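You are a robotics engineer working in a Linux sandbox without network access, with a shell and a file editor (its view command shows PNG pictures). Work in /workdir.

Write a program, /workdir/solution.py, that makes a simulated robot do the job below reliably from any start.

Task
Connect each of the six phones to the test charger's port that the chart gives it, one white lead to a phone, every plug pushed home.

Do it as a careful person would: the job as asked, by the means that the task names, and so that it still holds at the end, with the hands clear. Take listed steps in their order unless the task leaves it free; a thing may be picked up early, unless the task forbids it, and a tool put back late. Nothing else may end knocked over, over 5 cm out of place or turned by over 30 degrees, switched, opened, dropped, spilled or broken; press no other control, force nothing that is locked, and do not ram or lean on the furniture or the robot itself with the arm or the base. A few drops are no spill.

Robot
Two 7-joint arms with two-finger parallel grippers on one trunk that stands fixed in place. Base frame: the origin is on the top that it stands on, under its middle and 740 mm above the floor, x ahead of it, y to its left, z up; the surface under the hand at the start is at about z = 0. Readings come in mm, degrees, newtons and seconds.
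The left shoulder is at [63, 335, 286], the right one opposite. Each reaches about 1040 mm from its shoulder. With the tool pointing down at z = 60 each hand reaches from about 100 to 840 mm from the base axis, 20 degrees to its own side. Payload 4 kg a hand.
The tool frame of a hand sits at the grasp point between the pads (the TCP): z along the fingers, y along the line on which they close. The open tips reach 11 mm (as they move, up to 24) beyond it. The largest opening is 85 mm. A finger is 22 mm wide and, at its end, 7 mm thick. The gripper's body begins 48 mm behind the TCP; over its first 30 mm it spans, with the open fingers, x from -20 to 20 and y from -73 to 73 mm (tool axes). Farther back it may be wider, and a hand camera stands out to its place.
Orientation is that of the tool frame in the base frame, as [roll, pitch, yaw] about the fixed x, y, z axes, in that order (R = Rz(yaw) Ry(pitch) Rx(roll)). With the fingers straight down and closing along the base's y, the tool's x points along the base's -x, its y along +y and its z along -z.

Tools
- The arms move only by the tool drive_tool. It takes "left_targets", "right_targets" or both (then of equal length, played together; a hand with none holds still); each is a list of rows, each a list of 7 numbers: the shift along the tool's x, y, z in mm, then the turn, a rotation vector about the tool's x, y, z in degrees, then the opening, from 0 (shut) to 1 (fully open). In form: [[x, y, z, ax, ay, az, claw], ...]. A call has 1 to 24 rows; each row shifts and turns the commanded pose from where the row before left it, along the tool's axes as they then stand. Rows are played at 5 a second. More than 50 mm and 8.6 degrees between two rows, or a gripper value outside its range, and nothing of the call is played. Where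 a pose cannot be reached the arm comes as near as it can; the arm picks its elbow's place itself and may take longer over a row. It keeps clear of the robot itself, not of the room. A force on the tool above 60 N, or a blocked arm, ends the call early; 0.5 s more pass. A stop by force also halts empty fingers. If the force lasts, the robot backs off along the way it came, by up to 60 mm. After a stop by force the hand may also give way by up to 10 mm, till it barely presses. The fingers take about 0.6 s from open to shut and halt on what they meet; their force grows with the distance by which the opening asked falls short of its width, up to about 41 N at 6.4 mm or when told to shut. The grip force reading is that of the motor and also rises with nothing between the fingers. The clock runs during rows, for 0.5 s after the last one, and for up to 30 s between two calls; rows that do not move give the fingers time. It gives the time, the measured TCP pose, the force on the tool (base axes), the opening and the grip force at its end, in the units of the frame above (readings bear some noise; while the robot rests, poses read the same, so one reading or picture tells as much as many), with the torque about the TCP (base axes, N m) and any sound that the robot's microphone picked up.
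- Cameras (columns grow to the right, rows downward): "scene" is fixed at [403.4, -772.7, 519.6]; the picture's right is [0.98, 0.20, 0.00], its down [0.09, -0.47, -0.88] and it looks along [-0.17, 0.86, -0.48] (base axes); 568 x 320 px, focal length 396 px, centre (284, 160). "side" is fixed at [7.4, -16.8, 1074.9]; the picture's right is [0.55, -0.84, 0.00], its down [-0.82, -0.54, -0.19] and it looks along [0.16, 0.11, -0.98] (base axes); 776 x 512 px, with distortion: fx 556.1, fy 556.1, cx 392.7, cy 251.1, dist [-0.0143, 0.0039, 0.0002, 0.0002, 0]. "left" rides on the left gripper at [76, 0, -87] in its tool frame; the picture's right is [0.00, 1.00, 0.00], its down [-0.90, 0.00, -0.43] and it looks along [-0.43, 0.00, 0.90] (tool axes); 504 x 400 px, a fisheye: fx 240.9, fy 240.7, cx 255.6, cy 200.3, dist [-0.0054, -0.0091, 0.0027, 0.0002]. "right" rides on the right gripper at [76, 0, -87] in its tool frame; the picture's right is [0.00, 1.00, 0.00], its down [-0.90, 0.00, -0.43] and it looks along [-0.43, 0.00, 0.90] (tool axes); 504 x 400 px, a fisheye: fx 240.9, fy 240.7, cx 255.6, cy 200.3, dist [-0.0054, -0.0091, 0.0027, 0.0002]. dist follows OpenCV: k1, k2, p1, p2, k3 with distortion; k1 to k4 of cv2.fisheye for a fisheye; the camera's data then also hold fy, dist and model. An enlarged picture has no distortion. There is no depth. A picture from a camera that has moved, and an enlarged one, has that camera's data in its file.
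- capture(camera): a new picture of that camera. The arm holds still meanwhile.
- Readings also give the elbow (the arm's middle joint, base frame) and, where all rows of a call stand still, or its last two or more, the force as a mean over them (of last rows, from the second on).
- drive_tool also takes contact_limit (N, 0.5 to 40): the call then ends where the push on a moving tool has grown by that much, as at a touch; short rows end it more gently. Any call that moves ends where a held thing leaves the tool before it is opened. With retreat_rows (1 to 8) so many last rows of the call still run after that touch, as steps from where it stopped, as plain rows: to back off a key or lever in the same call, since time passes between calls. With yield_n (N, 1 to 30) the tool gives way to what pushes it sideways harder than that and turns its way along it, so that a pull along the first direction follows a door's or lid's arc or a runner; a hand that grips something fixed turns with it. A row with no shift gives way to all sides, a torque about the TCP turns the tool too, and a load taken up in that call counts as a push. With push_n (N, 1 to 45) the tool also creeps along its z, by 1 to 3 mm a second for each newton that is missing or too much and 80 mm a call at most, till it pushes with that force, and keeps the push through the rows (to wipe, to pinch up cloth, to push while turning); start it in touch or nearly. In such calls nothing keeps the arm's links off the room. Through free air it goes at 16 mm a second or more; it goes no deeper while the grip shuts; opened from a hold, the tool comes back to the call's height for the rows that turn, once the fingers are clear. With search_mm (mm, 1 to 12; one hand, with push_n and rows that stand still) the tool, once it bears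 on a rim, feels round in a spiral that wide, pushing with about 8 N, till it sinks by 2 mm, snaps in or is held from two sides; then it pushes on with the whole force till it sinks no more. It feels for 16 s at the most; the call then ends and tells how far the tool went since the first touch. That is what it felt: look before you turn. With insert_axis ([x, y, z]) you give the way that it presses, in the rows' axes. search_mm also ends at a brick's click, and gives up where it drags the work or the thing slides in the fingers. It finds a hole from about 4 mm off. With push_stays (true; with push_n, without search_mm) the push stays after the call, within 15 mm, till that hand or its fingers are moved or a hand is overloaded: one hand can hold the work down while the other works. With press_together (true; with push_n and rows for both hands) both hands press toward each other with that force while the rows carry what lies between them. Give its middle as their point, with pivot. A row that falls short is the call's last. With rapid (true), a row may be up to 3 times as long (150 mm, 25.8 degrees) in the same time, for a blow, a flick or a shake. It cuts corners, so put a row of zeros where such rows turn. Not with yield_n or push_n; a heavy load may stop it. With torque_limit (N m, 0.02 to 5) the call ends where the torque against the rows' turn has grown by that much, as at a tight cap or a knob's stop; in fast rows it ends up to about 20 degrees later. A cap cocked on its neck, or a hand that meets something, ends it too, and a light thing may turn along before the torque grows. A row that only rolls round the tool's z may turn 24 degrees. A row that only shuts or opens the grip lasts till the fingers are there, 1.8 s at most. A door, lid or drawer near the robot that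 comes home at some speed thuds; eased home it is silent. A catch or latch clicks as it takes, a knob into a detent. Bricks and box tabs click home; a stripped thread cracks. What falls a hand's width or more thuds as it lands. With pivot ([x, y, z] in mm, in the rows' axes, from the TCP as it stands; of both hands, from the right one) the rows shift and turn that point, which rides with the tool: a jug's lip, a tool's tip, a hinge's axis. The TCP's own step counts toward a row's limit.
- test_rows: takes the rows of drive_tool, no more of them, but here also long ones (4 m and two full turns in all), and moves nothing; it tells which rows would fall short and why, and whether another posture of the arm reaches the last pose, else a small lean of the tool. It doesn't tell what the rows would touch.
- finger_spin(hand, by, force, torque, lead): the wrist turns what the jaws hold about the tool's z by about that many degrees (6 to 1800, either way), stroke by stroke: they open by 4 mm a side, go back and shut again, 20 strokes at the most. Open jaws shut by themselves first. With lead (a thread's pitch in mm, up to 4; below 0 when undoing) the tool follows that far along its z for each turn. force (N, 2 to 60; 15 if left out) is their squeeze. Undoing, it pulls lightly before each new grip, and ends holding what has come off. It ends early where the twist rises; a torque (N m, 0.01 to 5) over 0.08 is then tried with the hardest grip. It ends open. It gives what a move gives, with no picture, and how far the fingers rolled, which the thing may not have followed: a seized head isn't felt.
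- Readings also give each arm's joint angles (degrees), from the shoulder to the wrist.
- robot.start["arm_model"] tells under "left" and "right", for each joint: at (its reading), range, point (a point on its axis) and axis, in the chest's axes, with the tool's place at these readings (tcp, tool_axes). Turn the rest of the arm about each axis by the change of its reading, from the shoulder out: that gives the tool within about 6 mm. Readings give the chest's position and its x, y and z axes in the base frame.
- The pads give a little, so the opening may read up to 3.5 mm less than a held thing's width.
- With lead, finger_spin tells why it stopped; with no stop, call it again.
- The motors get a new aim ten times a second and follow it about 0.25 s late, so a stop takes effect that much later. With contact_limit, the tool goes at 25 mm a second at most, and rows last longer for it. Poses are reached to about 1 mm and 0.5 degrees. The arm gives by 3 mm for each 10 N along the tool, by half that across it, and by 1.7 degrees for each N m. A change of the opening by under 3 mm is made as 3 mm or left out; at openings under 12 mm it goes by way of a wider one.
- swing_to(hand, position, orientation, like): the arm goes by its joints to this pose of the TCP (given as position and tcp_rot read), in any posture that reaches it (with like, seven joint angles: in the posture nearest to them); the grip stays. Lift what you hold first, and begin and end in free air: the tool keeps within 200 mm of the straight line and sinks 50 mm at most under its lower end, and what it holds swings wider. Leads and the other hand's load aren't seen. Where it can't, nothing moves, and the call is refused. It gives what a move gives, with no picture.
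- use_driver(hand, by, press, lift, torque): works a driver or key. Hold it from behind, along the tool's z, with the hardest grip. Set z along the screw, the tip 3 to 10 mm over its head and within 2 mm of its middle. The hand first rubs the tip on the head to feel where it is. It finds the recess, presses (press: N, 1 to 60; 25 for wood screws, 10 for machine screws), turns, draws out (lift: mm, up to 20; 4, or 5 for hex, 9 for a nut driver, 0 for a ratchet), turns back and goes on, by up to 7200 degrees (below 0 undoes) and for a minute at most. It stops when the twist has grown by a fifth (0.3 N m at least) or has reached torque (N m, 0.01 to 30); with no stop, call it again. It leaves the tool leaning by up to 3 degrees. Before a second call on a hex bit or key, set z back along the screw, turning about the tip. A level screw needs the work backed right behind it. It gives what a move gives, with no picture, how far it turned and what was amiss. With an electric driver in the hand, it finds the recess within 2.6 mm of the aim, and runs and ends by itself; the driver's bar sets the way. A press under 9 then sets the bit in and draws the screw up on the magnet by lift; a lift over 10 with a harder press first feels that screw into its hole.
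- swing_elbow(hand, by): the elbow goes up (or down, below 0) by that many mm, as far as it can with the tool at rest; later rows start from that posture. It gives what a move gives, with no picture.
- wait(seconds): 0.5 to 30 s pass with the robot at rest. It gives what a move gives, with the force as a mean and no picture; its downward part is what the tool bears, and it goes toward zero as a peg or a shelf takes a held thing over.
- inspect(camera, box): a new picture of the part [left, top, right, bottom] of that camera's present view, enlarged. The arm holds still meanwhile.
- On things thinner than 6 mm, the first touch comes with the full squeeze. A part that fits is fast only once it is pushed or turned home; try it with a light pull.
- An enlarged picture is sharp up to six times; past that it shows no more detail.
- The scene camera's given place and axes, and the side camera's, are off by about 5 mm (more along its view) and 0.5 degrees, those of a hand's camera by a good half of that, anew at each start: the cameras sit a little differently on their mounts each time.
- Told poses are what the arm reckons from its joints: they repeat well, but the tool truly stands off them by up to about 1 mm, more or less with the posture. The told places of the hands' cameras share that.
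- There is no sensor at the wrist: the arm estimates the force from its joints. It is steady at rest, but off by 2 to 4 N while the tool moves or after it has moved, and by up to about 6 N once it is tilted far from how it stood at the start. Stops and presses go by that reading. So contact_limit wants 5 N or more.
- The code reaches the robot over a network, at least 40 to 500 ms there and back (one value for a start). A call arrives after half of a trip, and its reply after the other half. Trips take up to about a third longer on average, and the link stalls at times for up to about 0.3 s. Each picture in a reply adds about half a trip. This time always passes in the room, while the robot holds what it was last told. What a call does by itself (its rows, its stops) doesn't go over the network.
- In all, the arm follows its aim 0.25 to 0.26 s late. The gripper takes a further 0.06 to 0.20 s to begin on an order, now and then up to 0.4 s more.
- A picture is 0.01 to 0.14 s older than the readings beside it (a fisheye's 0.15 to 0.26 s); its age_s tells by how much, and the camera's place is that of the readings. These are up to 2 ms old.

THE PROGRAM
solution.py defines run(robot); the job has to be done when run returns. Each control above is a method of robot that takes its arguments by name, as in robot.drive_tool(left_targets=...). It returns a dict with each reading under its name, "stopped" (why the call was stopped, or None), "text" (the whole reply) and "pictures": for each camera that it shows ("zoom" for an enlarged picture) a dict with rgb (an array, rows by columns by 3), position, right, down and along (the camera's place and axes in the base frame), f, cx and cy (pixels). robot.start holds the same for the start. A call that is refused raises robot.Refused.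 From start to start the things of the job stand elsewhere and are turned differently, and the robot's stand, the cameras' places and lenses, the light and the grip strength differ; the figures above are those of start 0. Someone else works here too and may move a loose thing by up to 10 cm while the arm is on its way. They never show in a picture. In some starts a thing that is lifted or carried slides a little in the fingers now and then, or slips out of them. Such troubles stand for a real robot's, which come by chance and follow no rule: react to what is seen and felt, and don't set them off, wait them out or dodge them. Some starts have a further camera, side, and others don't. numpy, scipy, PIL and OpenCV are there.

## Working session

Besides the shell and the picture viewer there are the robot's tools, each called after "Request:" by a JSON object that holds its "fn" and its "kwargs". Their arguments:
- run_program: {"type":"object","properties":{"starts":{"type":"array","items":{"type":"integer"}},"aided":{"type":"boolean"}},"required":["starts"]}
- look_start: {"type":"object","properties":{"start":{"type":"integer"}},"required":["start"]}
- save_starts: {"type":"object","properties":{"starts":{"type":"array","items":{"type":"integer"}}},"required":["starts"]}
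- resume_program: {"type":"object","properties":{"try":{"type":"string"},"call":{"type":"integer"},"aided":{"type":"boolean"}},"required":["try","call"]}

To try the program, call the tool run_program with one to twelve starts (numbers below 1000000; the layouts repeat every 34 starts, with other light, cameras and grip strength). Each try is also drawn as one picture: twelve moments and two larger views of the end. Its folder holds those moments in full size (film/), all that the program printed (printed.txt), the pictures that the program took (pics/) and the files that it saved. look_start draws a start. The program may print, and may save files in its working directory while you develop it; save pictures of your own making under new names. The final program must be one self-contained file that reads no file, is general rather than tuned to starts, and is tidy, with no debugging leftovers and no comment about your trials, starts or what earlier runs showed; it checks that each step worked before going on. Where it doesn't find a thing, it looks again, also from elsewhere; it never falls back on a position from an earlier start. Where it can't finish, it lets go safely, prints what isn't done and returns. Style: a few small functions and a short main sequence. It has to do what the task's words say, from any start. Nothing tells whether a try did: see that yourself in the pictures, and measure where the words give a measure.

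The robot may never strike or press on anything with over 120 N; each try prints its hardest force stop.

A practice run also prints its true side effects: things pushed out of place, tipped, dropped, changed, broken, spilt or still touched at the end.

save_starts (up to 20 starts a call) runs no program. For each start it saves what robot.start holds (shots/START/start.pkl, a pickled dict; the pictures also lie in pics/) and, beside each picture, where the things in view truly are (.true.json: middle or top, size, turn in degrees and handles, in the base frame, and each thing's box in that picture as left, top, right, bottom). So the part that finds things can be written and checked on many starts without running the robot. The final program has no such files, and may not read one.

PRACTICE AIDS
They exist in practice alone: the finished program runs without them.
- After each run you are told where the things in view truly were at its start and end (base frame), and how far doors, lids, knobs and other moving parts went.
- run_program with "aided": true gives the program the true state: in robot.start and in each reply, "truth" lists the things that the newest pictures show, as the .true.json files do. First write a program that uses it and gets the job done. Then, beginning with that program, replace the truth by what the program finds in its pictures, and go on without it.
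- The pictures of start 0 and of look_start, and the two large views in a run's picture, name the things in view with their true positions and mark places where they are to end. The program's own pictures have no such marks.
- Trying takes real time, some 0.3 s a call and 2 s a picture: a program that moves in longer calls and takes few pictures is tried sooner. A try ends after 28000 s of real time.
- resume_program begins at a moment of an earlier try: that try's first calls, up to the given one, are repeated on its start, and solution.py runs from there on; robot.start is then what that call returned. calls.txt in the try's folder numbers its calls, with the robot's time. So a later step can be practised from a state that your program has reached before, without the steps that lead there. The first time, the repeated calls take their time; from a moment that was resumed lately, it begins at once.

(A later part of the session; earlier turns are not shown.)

View /workdir/v/m.png

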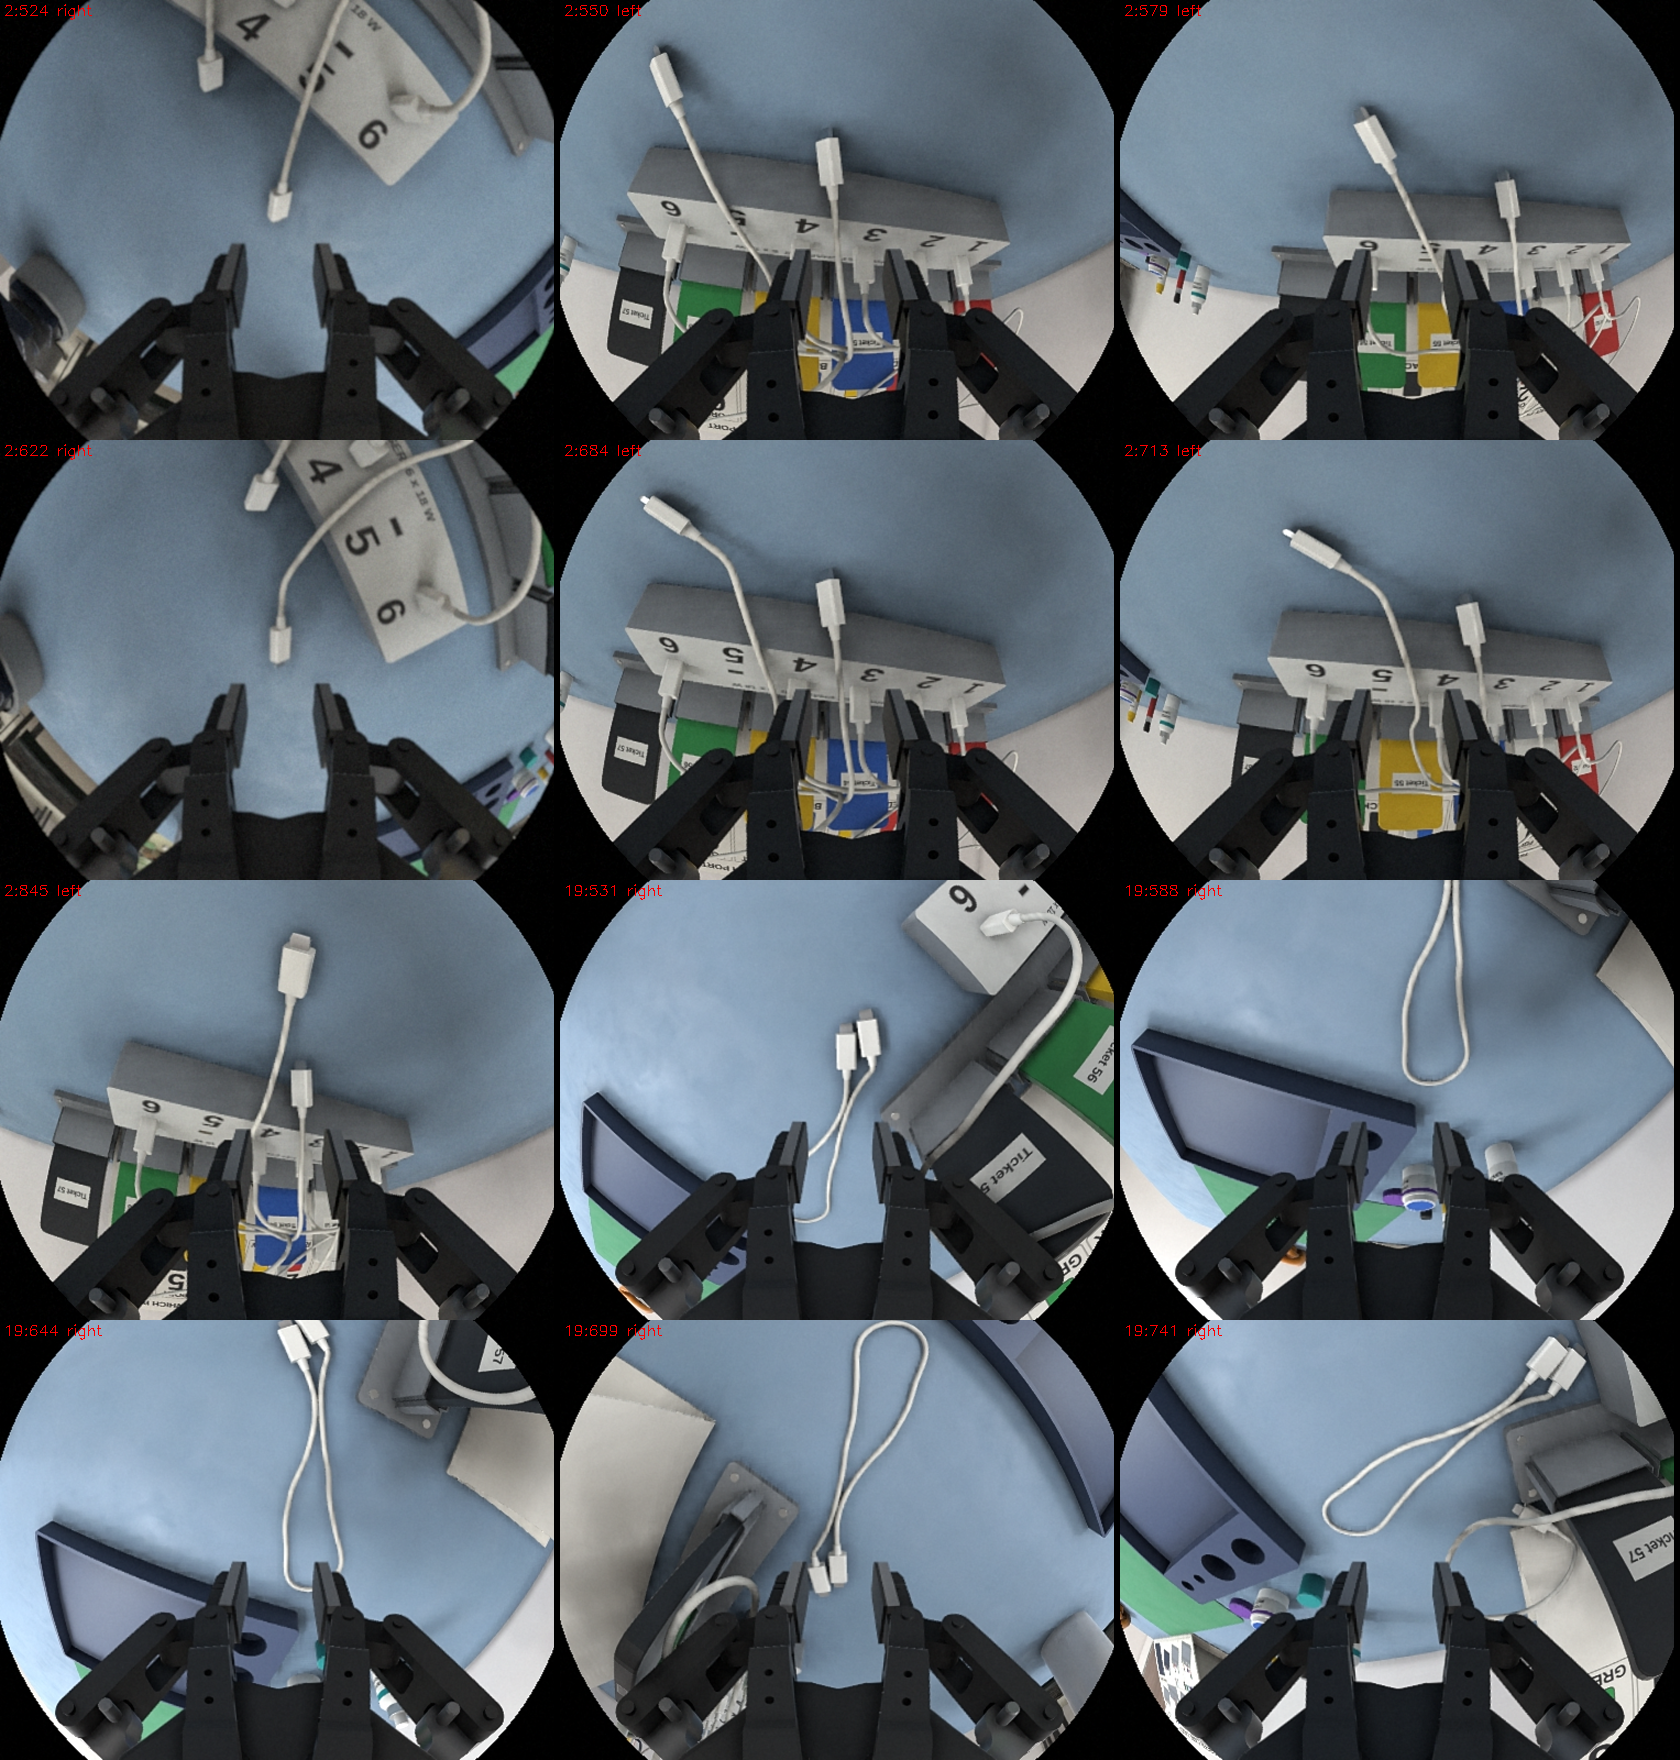

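```bash
cd /workdir && ls && wc -l src/* && cat src/10_head.py src/15_pose.py
```

```text
__pycache__
a1.py
a2.py
a3.py
a4.py
allfake.sh
b1.py
b2.py
b3.py
b4.py
b5.py
b6.py
b7.py
b8.py
build.py
c1.py
cn.py
d1.py
d2.py
d3.py
d4.py
d5.py
d6.py
dance.py
data.pkl
dev_tail.py
dv.py
e1.py
e2.py
ed.py
emu.py
f1.py
f2.py
f3.py
f4.py
f5.py
f6.py
f7.py
f8.py
f9.py
fake.py
fake_eyes.py
fp.py
g1.py
g2.py
g3.py
g4.py
g5.py
g6.py
g7.py
g8.py
k0.py
k1.py
lg.sh
lg2.sh
lib0.py
m1.py
mkdata.py
mont.py
pics
runs
sheet.py
shots
solution.py
src
src_019
src_020
src_020b
src_021
src_024
src_026
src_027
st.py
start0
t1.py
tcal.py
tg.py
tpick.py
tpl.py
tplan.py
truth.py
tst.py
v
x1.py
x2.py
x3.py
x4.py
x5.py
   28 src/10_head.py
   55 src/15_pose.py
  250 src/20_view.py
  189 src/30_arm.py
  155 src/40_robot.py
  579 src/50_job.py
 1256 total
"""Connects each phone to the charger port that the chart gives it.

A lead lies flat, but its plugs go in upright.  So the right hand takes a plug
across its front and passes it to the left hand, which takes it from behind and
plugs it in.  The lead's other plug is caught while it hangs from the left hand.

Lengths are in mm and angles in degrees.  Poses are 4 x 4 matrices.  A plug's
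frame lies in the middle of its body, with z toward its tip and y across its width.
"""
import re
import warnings
from collections import namedtuple
from contextlib import suppress
from itertools import combinations

import cv2
import numpy as np
from scipy.optimize import linear_sum_assignment
from scipy.spatial.distance import cdist
from scipy.spatial.transform import Rotation

warnings.filterwarnings("ignore", "Gimbal lock")

LEFT, RIGHT = "left", "right"

# Offsets from the middle of their row, from left to right, which is from port 1 to port 6.
PORTS, PHONES, COLUMNS = (pitch * np.linspace(2.5, -2.5, 6) for pitch in (42, 80, 67.5))
CHARGER_TOP, PHONE_TOP = 38.5, 146.5


# ---------------------------------------------------------------- poses

def shift(x=0, y=0, z=0):
    matrix = np.eye(4)
    matrix[:3, 3] = x, y, z
    return matrix


def turn(axes, *angles):
    matrix = np.eye(4)
    matrix[:3, :3] = Rotation.from_euler(axes, angles if len(angles) > 1 else angles[0], degrees=True).as_matrix()
    return matrix


def pose(x, y, z, yaw, pitch=0):
    """A hand with its camera's side toward the bearing yaw, its fingers tilted from straight down toward that side."""
    return shift(x, y, z) @ turn("ZYX", yaw, -pitch, 180)


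def steps(start, goals, stride=40):
    """Poses in straight lines from start through the goals, near enough together for one row each."""
    path = []
    for goal in goals:
        way = goal[:3, 3] - start[:3, 3]
        twist = Rotation.from_matrix(start[:3, :3].T @ goal[:3, :3]).as_rotvec()
        count = int(np.ceil(max(np.linalg.norm(way) / stride, np.degrees(np.linalg.norm(twist)) / 7, 1e-3)))
        for part in np.arange(1, count + 1) / count:
            path.append(shift(*way * part) @ start)
            path[-1][:3, :3] = start[:3, :3] @ Rotation.from_rotvec(twist * part).as_matrix()
        start = goal
    return path


def grid(*ranges):
    return np.stack(np.meshgrid(*ranges, indexing="ij"), -1).reshape(-1, len(ranges)).astype(float)


def unit(vectors):
    return vectors / np.linalg.norm(vectors, axis=-1, keepdims=True)


def above(place, height):
    return shift(z=height) @ place


def moved(frame, offsets):
    """A frame shifted along its x, y and z, then tilted about its x and y, then twisted about its z."""
    return frame @ shift(*offsets[:3]) @ turn("XYZ", *offsets[3:])


def facing(plug, direction):
    """Of a plug's two frames, the one whose x points more in a direction."""
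    return plug if plug[:3, 0] @ direction > 0 else plug @ turn("Z", 180)
```

```bash
cd /workdir && cat src/50_job.py
```

```text
# ---------------------------------------------------------------- finding the way about

def calibrate(arm):
    """Corrects the place of a hand's camera, by a look at its open fingers."""
    error, fit = camera_error(arm.look([136, 140, 376, 380]), arm.tool)
    note("calibrate", arm.side, error, fit)
    if fit > 3:
        arm.mount = shift(*error) @ arm.mount


def survey(bench):
    """Finds the phones, the charger, and which phone the chart gives each port."""
    bench.left.park()
    y = 100
    for other in (100, 0, 200, 250, 50):
        bench.right.go(pose(330, y, 300, 180, -42))
        view = bench.right.look()
        phones, phones_fit, colours = find_phones(view)
        chart_fit, chart = find_chart(view, phones)
        charger, charger_fit = find_charger(view, phones - [100, 0, 0])
        note("survey", phones, phones_fit, chart_fit, charger, charger_fit)
        middle = min(phones[1], 250)
        if abs(middle - y) < 60 and phones_fit > 1.3 and chart_fit > 0.6 and charger_fit > 1.1:
            bench.phones, bench.charger, bench.pairs = phones, charger, pair_up(chart, colours)
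            return
        y = middle if abs(middle - y) >= 60 else other
    raise Trouble("the phones, the chart and the charger were not all found")


def alike(plug, other, distance, angle):
    return np.linalg.norm(plug[:2] - other[:2]) < distance and abs((plug[2] - other[2] + 180) % 360 - 180) < angle


def lying(bench, view, reach, thing=PLUG):
    """The plugs, or the pieces of cord, on the table near the middle of a view."""
    x, y = view.position[:2]
    return find_lying(view, thing, (max(x - reach, 20), min(x + reach, bench.phones[0] + 30)), (y - reach, y + reach))


def misses(bench, plug):
    return sum(alike(plug, missed, 15, 40) for missed in bench.missed)


def looks(bench):
    """Views of the table, one after another; the first three show nearly all of it."""
    left, right, y = bench.left, bench.right, bench.phones[1]
    for arm, spot in [(left, pose(280, y + 190, 260, 0)), (right, pose(230, min(y + 190, 260), 220, 90)),
                      (right, pose(230, y - 190, 220, -90)), (right, pose(260, min(y, 200), 260, 0)),
                      (right, pose(330, -150, 260, -90, 10)), (left, pose(300, y + 130, 260, -90, -25))]:
        arm.other.park()
        arm.go(spot)
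        arm.set_claw(1)
        yield arm.look()


# ---------------------------------------------------------------- taking a lead from the table

# A style of grip: what speaks against it; how far ahead of the plug's middle it lies; how the hand is turned and tilted.
Style = namedtuple("Style", "penalty side ahead flip tilt skew", defaults=(0, 0, 0))
LIFTING = [Style(0, RIGHT, 14), Style(250, LEFT, -12), Style(250, LEFT, -12, 180)]
REGAINING = [Style(0, LEFT, -12, flip) for flip in (0, 180)]
DRAGGING = [Style(900 + 3 * abs(tilt) + 2 * abs(skew), side, 0, flip, tilt, skew)
            for side in (LEFT, RIGHT) for flip, tilt, skew in grid([0, 180], [0, 20, -20, 35, -35], [0, 35, -35])]


def twins(plugs):
    """The leads that lie folded in a U: pairs of plugs side by side, first the left one as their tips point."""
    return [(plug, other) for plug in plugs for other in plugs
            if alike(np.r_[plug[:2] - 42 * turn("Z", plug[2])[:2, 1], plug[2]], other, 8, 12)]


def leg(plug):
    """Points from a folded lead's plug back to its bend."""
    return plug[:2] - np.arange(-20, 186, 5)[:, None] * turn("Z", plug[2])[:2, 0]


def penalty(bench, plug, plugs):
    """What speaks against taking a lead by this plug now.

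    Leads on the left and near the charger come first, since finished cords will arch over them.  A lead whose bend
    lies across another lead would carry that one along.  And a finished cord bows to the left, away from the free
    sockets, if the phone gets the left plug of the two.
    """
    def crossed(points):
        return np.exp(-(cdist(points, others).min(initial=np.inf) / 10) ** 2)

    pairs = twins(plugs)
    own = next((pair for pair in pairs if any(plug is end for end in pair)), [plug])
    x, y, _ = np.mean(own, 0) - bench.charger
    cost = 1500 * misses(bench, plug) - 5 * x - 4000 * (y > 0)
    if len(own) == 1:
        return cost + 700
    others = np.reshape([leg(end) for pair in pairs if pair is not own for end in pair], (-1, 2))
    bend = np.linspace(leg(own[0])[-6:], leg(own[1])[-6:], 9).reshape(-1, 2)
    return cost + 3000 * crossed(bend) + 700 * crossed(leg(plug)) + 150 * (plug is own[1])


def pick_path(plug, style):
    """Down to a plug and up the same way; a lead that is lifted goes on till it hangs clear of the table."""
    grip = (shift(*plug[:2]) @ pose(0, 0, 0, plug[2] + 180) @ shift(-style.ahead)
            @ turn("ZY", style.flip + style.skew, style.tilt) @ shift(11 * np.sign(style.tilt), 0, -24.3))
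    inward = np.clip([LANE, SHOULDER[style.side][1] * 0.4 + 115] - grip[:2, 3], -120, 120)
    top = within_reach(style.side, shift(*inward, 380) @ grip) if style in LIFTING else above(grip, 140)
    return [top, above(grip, 100), grip, above(grip, 100), top]


def cheapest(bench, plugs, penalties, styles):
    """The plug and the style with the lowest penalties, counting also how little room they leave the arm.

    No way is taken that puts the hand right among the finished cords.
    """
    planners = {side: arm.planner(alone=True) for side, arm in bench.arms.items()}
    ways = [(cost + style.penalty + 400 * (style.side == LEFT and plug[1] < -200), plug, style)
            for plug, cost in zip(plugs, penalties) for style in styles]
    best, lowest = None, np.inf
    for cost, plug, style in sorted(ways, key=lambda way: way[0]):
        if cost < lowest:
            cramped = min(planners[style.side].starts(pick_path(plug, style))[1], default=np.inf)
            if cramped < min(lowest - cost, 680):
                best, lowest = (plug, style), cost + cramped
    return best


def hover(arm, place, style, thing=PLUG):
    """Brings the open fingers over a thing on the table; returns a close view, and where the thing lies in it."""
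    arm.bench.missed.append(place)
    path = pick_path(place, style)
    arm.other.park()
    arm.set_claw(AJAR)
    arm.go(*path)
    arm.drive(path[1], above(path[2], 60))
    view = arm.look()
    near = [other for other in lying(arm.bench, view, 150, thing) if alike(other, place, 15 if thing is PLUG else 30, 25)
            and arm.can_drive(*pick_path(other, style)[2:4])]
    note("pick", place, near, tuple(style), *([run_up(view, near[0], style.ahead)] if near else []))
    if not near:
        arm.drive(*path[3:])
        raise Trouble("it no longer lies there")
    return view, near[0]


def pick(arm, plug, style):
    """Takes a plug from the table, and lifts its lead, or else drags it to where it can be lifted.

    The fingers land where the table is bare, and slide up to the plug.
    """
    view, plug = hover(arm, plug, style)
    _, _, grip, *lift = pick_path(plug, style)
    landing = grip
    if style in LIFTING:
        arm.claw, landing = 0.26, shift(*run_up(view, plug, style.ahead)) @ grip
    arm.drive(above(landing, 15))
    arm.drive(landing, grip, stride=8)
    arm.grasp(flat=True)
    arm.grip = np.linalg.solve(grip, shift(*plug[:2], 4) @ turn("ZYZ", plug[2], 90, 180))
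    arm.bench.missed.pop()
    if style in DRAGGING:
        return drag(arm, plug, 50)
    arm.drive(*lift, stride=25)


def drag(arm, place, least, lift=8):
    """Lifts what the fingers hold a bit, draws it some way over the table to where it can be taken, and lets go."""
    def path(way):
        return [above(arm.tool, lift), above(shift(*way) @ arm.tool, 8), above(shift(*way) @ arm.tool, 1)]

    ways = [way for way in grid(range(-150, 151, 50), range(-150, 151, 50), [0])
            if np.linalg.norm(way) >= least and place[0] + way[0] < arm.bench.charger[0] - 70
            and arm.can_drive(*path(way), above(path(way)[-1], 100))]
    best = cheapest(arm.bench, [place + way for way in ways], [np.linalg.norm(way) / 4 for way in ways], LIFTING)
    note("drag", best, lift)
    if best:
        arm.drive(*path(best[0] - place), stride=20)
    else:
        arm.bench.missed.append(place)
    arm.set_claw(AJAR)
    arm.drive(above(arm.tool, 100))


def spread(bench, views, plugs, tries):
    """Pulls a lead aside by the topmost strand of its cord, to part plugs that lie too close to be seen or taken."""
    cords = [cord for view in views for cord in lying(bench, view, 300, CORD)]
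    penalties = [500 * misses(bench, cord) + 600 * (sum(alike(cord, other, 15, 20) for other in cords) == 1)
                 + 2 * sum(np.linalg.norm(cord[:2] - plug[:2]) for plug in plugs) for cord in cords]
    best = cheapest(bench, cords, penalties, DRAGGING)
    if not best:
        raise Trouble("no lead was found within reach")
    arm = bench.arms[best[1].side]
    _, cord = hover(arm, *best, CORD)
    for height in (21, 14, 7, 0):
        arm.set_claw(0.22)
        arm.drive(above(pick_path(cord, best[1])[2], height), stride=15)
        arm.set_claw(0)
        note("closed on cord", height, arm.read("opening"))
        if arm.read("opening") > 0.8:
            return drag(arm, cord, 120, 220 if tries % 2 and arm.can_drive(above(arm.tool, 220)) else 8)
    arm.let_go(100)
    raise Trouble("the cord was missed")


def take_lead(bench, port, tries):
    """Leaves a lead hanging from a hand by one plug, or at least lays one out better."""
    views, plugs, best = [], [], None
    for view in looks(bench):
        views.append(view)
        plugs += [new for new in lying(bench, view, 300) if not any(alike(new, old, 12, 25) for old in plugs)]
        if len(views) >= 3:
            best = cheapest(bench, plugs, [penalty(bench, plug, plugs) for plug in plugs], LIFTING + DRAGGING)
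        if best and not misses(bench, best[0]):
            break
    note("plugs", len(views), [plug.round() for plug in plugs])
    bench.lying = plugs
    if not best or misses(bench, best[0]) and tries % 2 == 0:
        return spread(bench, views, best[:1] if best else [], tries)
    pick(bench.arms[best[1].side], *best)


def regain_second_plug(bench, port, tries):
    """The left hand picks up a lead's second plug, which has fallen to the table."""
    left, spot = bench.left, catch_spot(bench, port)[:3, 3]
    bench.right.park()
    left.set_claw(1)
    left.go(pose(LANE, spot[1] + (0, 80, -80)[tries % 3], 300, 0))
    plugs = lying(bench, left.look(), 250)
    plugs = [plug for plug in plugs if np.linalg.norm(plug[:2] - bench.phone(port)[:2, 3]) < 350
             and not any(alike(plug, old, 15, 25) for old in bench.lying)]
    note("regain", plugs)
    best = cheapest(bench, plugs, [1000 * misses(bench, plug) + np.linalg.norm(plug[:2] - spot[:2]) for plug in plugs], REGAINING)
    if not best:
        raise Trouble("the second plug was not found within reach")
    pick(left, *best)


def put_down(bench, port=None, tries=0):
    """Lays what the hands hold on the table, drawing it out along the lane."""
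    for arm in (bench.right, bench.left):
        if arm.holds:
            if not arm.other.holds:
                arm.other.park()
            x, y, z = arm.tool[:3, 3]
            over = shift(LANE - 30 - x) @ arm.tool
            downs = [shift(0, slant * (z - height) * np.sign(100 - y), height - z) @ over
                     for height, slant in grid([50, 100, 150], [0.7, 0.3])]
            arm.drive(*next(([over, down] for down in downs if arm.can_drive(over, down)), []), stride=25)
            arm.let_go(70)


# ---------------------------------------------------------------- from hand to hand

ACROSS = shift(14, 0, 17) @ turn("YZ", -90, 180)  # a plug in the right hand, which holds it across its front
BEHIND = 23  # how far behind a plug's middle the left hand takes it
SEATED = 12  # how high a plug's middle stands over its socket when it is home
FINGERS = [196, 160, 316, 280]  # the part of a hand camera's picture that shows what lies between the fingers
GIVING = pose(LANE, 160, 455, 90, 60) @ shift(-14, 0, -20)  # where the right hand offers a lead's first plug
FIRST_SIDE, SECOND_SIDE = (1, -1, 0), (-1, 1, 0)  # where the left hand best has its camera as it takes each plug


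def seated(socket, yaw):
    """The pose in which the left hand has a plug home in a socket."""
    return socket @ pose(0, 0, SEATED + BEHIND, yaw)


def catch_spot(bench, port):
    """Where a lead's second plug hangs to be caught, and waits while the first is plugged in."""
    return shift(LANE, min(bench.phone(port)[1, 3], bench.port(port)[1, 3]) - 40, 125) @ pose(0, 0, 0, 0)


def catching(plug):
    """The right hand's pose on a hanging plug; it comes from the right."""
    return plug @ turn("Z", 90) @ np.linalg.inv(ACROSS)


def hanging(bench, port, yaw, offsets=(0, 0, 0)):
    """The left hand's pose in which its lead hangs down to be caught, if its lower plug hangs off by so much."""
    return within_reach(LEFT, catch_spot(bench, port) @ turn("Z", -yaw) @ shift(*np.subtract([40, 0, -345], offsets)))


def overlap(hand, plug):
    """How far a hand's fingertips reach beyond a plug's middle, toward its tip."""
    return (grid([-11, 11], [-14, 14], [24], [1]) @ np.linalg.solve(plug, hand).T)[:, 2].max()


def askew(arm):
    """Whether the left hand holds its plug too badly to push it home."""
    x, _, depth = arm.grip[:3, 3]
    return abs(x) > 4.5 or depth > BEHIND + 5 or abs(arm.grip[0, 2]) > 0.18 or abs(arm.read("opening") - WIDE) > 0.9


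def take_over(bench, side, *then):
    """The left hand takes the right hand's plug from behind, across its width; the cord slips in between its fingers."""
    def approach(offsets):
        offsets = np.maximum(offsets, [-99, -99, -99, -99, -8, -180])  # the cameras must not meet
        hand = facing(moved(frame, offsets), side) @ shift(z=-BEHIND)
        hand = hand @ shift(z=min(2 - overlap(hand, frame), 0))
        path = [hand @ shift(x, 0, z) for x, z in ((25, -70), (25, -20), (12, -6), (0, 0))]
        left.go(path[0], hand, *then)
        return path

    left, right = bench.left, bench.right
    frame, twist, doubt = right.tool @ ACROSS, 90 * (right.read("opening") < THICK + 2.5), 0 if right.across else 90
    left.set_claw(AJAR)
    approach([0, 0, 0, 0, 0, twist])
    offsets, fit = locate_plug([left.look(FINGERS), right.look(FINGERS)], frame, (11, 1.5, 12, 2, 40, doubt), twist)
    note("held by right", right.read("opening"), offsets, fit)
    if fit < 0.42:
        offsets = [0, 0, 0, 0, 0, twist]
    left.drive(*approach(offsets)[1:], stride=20)
    left.grasp()
    plug = np.linalg.solve(left.tool, moved(frame, offsets))
    left.grip = shift(plug[0, 3], 0, plug[2, 3]) @ turn("Y", np.degrees(np.arcsin(plug[0, 2])))
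    right.set_claw(AJAR)


def pass_first_plug(bench, port, tries):
    if not np.allclose(bench.right.tool, GIVING, atol=10):
        bench.left.park()
        bench.right.go(GIVING, GIVING @ shift(z=-90))
    take_over(bench, FIRST_SIDE)
    bench.right.let_go(90)


def pass_second_plug(bench, port, tries):
    home = seated(bench.port(port), 180)
    take_over(bench, SECOND_SIDE, above(home, 70), home, within_reach(LEFT, above(home, 200)))
    bench.right.let_go(180)


def pass_back(bench, port, tries):
    """The right hand takes the left hand's plug crosswise, so that it can hand it over straight."""
    left, right, tethered = bench.left, bench.right, bench.plugged[port]
    if right.holds:
        left.go(shift(-60, 0, 60) @ seated(bench.phone(port), 0), near=ANY)
        left.go(hanging(bench, port, 0), near=ANY)
        right.let_go(180)
    level = catching(catch_spot(bench, port)) if tethered else pose(LANE, 140, 360, 90, 60)
    if abs(left.grip[0, 2]) > 0.9:  # picked up from the table
        take, side = above(level, 0 if tethered else 40) @ turn("Z", -90), (0, 0, 1)
    else:
        take, side = level, SECOND_SIDE if tethered else FIRST_SIDE
    plug = facing(take @ ACROSS @ turn("Z", 90), side)
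    hold = plug @ np.linalg.inv(left.grip)
    if not tethered:
        right.park()
    left.go(hold, hold @ shift(z=-70), near=ANY if tethered else 0)
    right.set_claw(AJAR)
    right.go(take @ shift(z=-110), take, *[level] * tethered)
    right.drive(take @ shift(z=-60))
    offsets, fit = locate_plug([left.look(FINGERS), right.look(FINGERS)], plug, (8, 1.5, 10, 2, 20, 0))
    note("held by left", offsets, fit)
    seen = moved(plug, offsets) if fit > 0.42 else plug
    take = shift(*seen[:3, 3] - plug[:3, 3]) @ take @ shift(-np.clip(overlap(hold, seen) + 1, 0, 14))
    right.drive(take @ shift(z=-40), take, stride=20)
    right.grasp()
    left.let_go(70)
    if tethered:
        left.drive(above(left.tool, 60))
        right.drive(level)


def sight_hanging(bench, port, hand, again=False):
    """Lets the lead hang from the left hand before the right one; returns how its lower plug lies off the catch spot."""
    left, right, spot = bench.left, bench.right, catch_spot(bench, port)
    home, grip = seated(bench.phone(port), 0), catching(spot)
    viewpoints = [grip @ shift(45, 60, -60), grip @ shift(10, 0, -55)]
    if again:
        right.drive(right.tool @ shift(z=-60))
    else:
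        right.go(pose(LANE + 60, min(spot[1, 3], 160) - 200, 260, 90, 90), *viewpoints, grip, grip @ shift(z=-180))
    left.go(hand, shift(-60, 0, 60) @ home, above(home, 30), home, near=ANY if again else 90)
    right.claw, views = 1, []
    for viewpoint, settling in zip(viewpoints, (4, 0.5)):
        right.drive(viewpoint)
        bench.call("wait", seconds=settling)
        views.append(right.look([156, 120, 356, 320]))
    offsets, fit = locate_plug(views, spot, (22, 35, 18, 15, 15, 90), count=20000, held=False)
    if fit < 0.6 or abs(offsets[3:5]).max() > 14:
        offsets, fit = locate_plug(views, spot, (80, 80, 50, 60, 60, 90), count=400000, held=False)
    note("hanging at", offsets, fit)
    if fit < 0.56:
        right.drive(right.tool @ shift(z=-60))
        raise Trouble("the hanging plug was not seen")
    return offsets


def catch_second_plug(bench, port, tries):
    """The right hand takes the hanging plug across its thickness; the left hand untwists and centres it for that."""
    right, spot, yaw = bench.right, catch_spot(bench, port), (0, 60, -60)[tries % 3]
    offsets = sight_hanging(bench, port, hanging(bench, port, yaw))
    if abs(offsets[5]) > 35 or np.linalg.norm(offsets[:3]) > 40:
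        untwisted = np.clip((yaw + offsets[5] + 90) % 180 - 90, -70, 70)
        offsets = sight_hanging(bench, port, hanging(bench, port, untwisted, turn("Z", yaw)[:3, :3] @ offsets[:3]), again=True)
    upright = catching(moved(spot, [*offsets[:3], 0, 0, 0]))
    grip = catching(moved(spot, [*offsets[:3], *np.clip(offsets[3:5], [-35, -45], [0, 45]), 0]))
    if not right.can_drive(grip @ shift(z=-45), grip, upright):
        grip = upright
    right.claw = AJAR
    right.drive(grip @ shift(z=-45), grip, stride=20)
    right.grasp()
    right.drive(upright)


# ---------------------------------------------------------------- plugging in

SIGHT = [214, 178, 298, 262]  # the part of the left camera's picture that shows a held plug and its socket
CLEAR = 290  # a height of the hand at which its fingers are over the finished cords


def touch(arm, home):
    """Lowers the plug till it bears on something; returns how high over home the hand then is."""
    arm.drive(above(home, TIP - 6), contact_limit=6, may_stop=True)
    return arm.tool[2, 3] - home[2, 3]


def aim(arm, socket, yaw):
    """The pose that puts the held plug home: from a look at both, a touch beside the socket, and a close look."""
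    def home(y=0):
        return socket @ pose(0, y, SEATED, yaw) @ np.linalg.inv(arm.grip)

    def measure(longer):
        arm.grip = find_held(view, tool, shift(z=longer) @ arm.grip)
        if askew(arm):
            raise Trouble("the plug sits askew in the fingers")

    arm.drive(above(seated(socket, yaw), 30))
    view, tool = arm.look(SIGHT), arm.tool
    seen, fit = find_socket(view, socket, 12)
    note("socket", seen[:3, 3], fit)
    socket, span = (seen, 4) if fit > 0.6 else (socket, 12)
    measure(0)
    arm.drive(above(home(-15), TIP + 8))
    measure(touch(arm, home(-15)) - TIP)
    arm.drive(above(arm.tool, 2), above(home(12), TIP + 2), stride=10)  # brushes cords aside
    arm.drive(above(home(), TIP + 2) @ shift(-4.5), stride=10)
    socket, fit = find_socket(arm.look(SIGHT), socket, span)
    note("close", socket[:3, 3] - seen[:3, 3], fit)
    if fit <= 0.6:
        raise Trouble("the socket was not seen")
    return home()


def push_home(arm, home):
    """Sets the plug on its socket and pushes ever harder till it snaps in; less hard if its tip is not in the mouth."""
    def push(force):
        arm.drive(*[above(home, arm.tool[2, 3] - home[2, 3])] * 4, push_n=force, may_stop=True)
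        note("pushed", force, (np.linalg.inv(home) @ arm.tool)[:3, 3])
        return arm.bench.sounds.count("snap") > snaps

    snaps = arm.bench.sounds.count("snap")
    arm.drive(above(home, TIP + 2), stride=10)
    arm.drive(above(home, TIP + 2))
    touch(arm, home)
    note("touch", (np.linalg.inv(home) @ arm.tool)[:3, 3])
    for force in (14, 20, 26, 32, 38):
        if push(force):
            return
        *aside, height = arm.tool[:3, 3] - home[:3, 3]
        if force >= 20 and height > TIP - 1.2 or np.linalg.norm(aside) > 3:
            break
    snap(arm)
    if not push(5):  # it may still go in while the push is eased
        raise Trouble("the plug did not go home")


def withdraw(arm, home):
    """Takes the open hand gently up from a plug.  If the cord hangs on its knuckle, it slips out from under it."""
    for back in (0, 90, 50):
        low = shift(-back, -back, 50) @ home @ turn("Z", min(back, 45))
        path = [above(home, 50), low, within_reach(LEFT, above(low, CLEAR - low[2, 3]))]
        if not back or arm.can_drive(*path):
            arm.drive(path[0])
            if not arm.drive(*path[1:], stride=3, contact_limit=6, may_stop=True):
                return
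            note("caught", arm.tool[:3, 3], arm.read("contact_force"))
    raise Trouble("the cord has caught on the left hand")


def plug_in(bench, port, socket, yaw):
    """Pushes the left hand's plug home, and lets go of it."""
    left = bench.left
    try:
        home = aim(left, socket, yaw)
        push_home(left, home)
    except Trouble:
        left.drive(above(left.tool, 25))
        raise
    bench.plugged[port] += 1
    left.set_claw(AJAR)
    withdraw(left, home)


def plug_phone(bench, port, tries):
    bench.left.drive(shift(-60, 0, 60) @ seated(bench.phone(port), 0))
    plug_in(bench, port, bench.phone(port), 0)


def plug_charger(bench, port, tries):
    left = bench.left
    left.drive(above(seated(bench.port(port), 180), 70))
    charger, fit = find_charger(left.look(), bench.charger)
    note("charger", charger, fit)
    if fit > 1.2 and not alike(charger, bench.charger, 12, 5):
        bench.charger = charger
        left.drive(above(seated(bench.port(port), 180), 70))
    plug_in(bench, port, bench.port(port), 180)
    overview(bench)


# ---------------------------------------------------------------- the job

def next_step(bench, port, history):
    """The step that follows from what the hands hold; another way is taken after three failures in a row."""
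    def stuck(step):
        return history[-3:] == [step] * 3

    left, right, plugged = bench.left.holds, bench.right.holds, bench.plugged[port]
    if left:
        step = plug_charger if plugged else plug_phone if right else catch_second_plug
        if stuck(pass_back) or stuck(step) and history.count(step) > 5:
            return put_down
        return pass_back if askew(bench.left) or stuck(step) else step
    if right:
        step = pass_second_plug if plugged else pass_first_plug
        return put_down if stuck(step) else step
    return regain_second_plug if plugged else take_lead


def recover(bench):
    """After a failed step: opens the empty hands, and backs them off the table and the other hand."""
    bench.call("wait", seconds=1)
    for arm in (bench.left, bench.right):
        if not arm.holds:
            arm.set_claw(AJAR)
            if min(arm.tool[2, 3], np.linalg.norm(arm.tool[:3, 3] - arm.other.tool[:3, 3])) < 60:
                arm.let_go(70)


def connect(bench, port):
    history = []
    while bench.plugged[port] < 2:
        if len(history) == 30:
            raise Trouble("too many steps failed")
        step = next_step(bench, port, history)
        note("---", port + 1, step.__name__)
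        try:
            step(bench, port, history.count(step))
        except (Trouble, bench.robot.Refused) as trouble:
            print(f"Port {port + 1}: {trouble}")
            note("TROUBLE", port + 1, step.__name__, trouble)
            recover(bench)
        history.append(step)


def clear(bench):
    """Puts down what the hands still hold, and takes them away."""
    for step in (lambda: put_down(bench), bench.left.park, bench.right.park):
        with suppress(Trouble, bench.robot.Refused):
            step()


def run(robot):
    bench = Bench(robot)
    try:
        calibrate(bench.left)
        calibrate(bench.right)
        survey(bench)
        note(save_state(bench, 0))
        for port in sorted(range(6), key=lambda port: -catch_spot(bench, port)[1, 3]):
            connect(bench, port)
    except (Trouble, robot.Refused) as trouble:
        print(f"Giving up: {trouble}")
        note("GIVING UP", trouble)
    clear(bench)
    unfinished = [port + 1 for port in range(6) if bench.plugged[port] < 2]
    print(f"Not connected: ports {unfinished}" if unfinished else "All twelve plugs snapped home.")
    if "pop" in bench.sounds:
        print("A plug was heard to come out again, and has not been put back.")
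    note("FINISHED", bench.plugged, bench.sounds.count("pop"))
```

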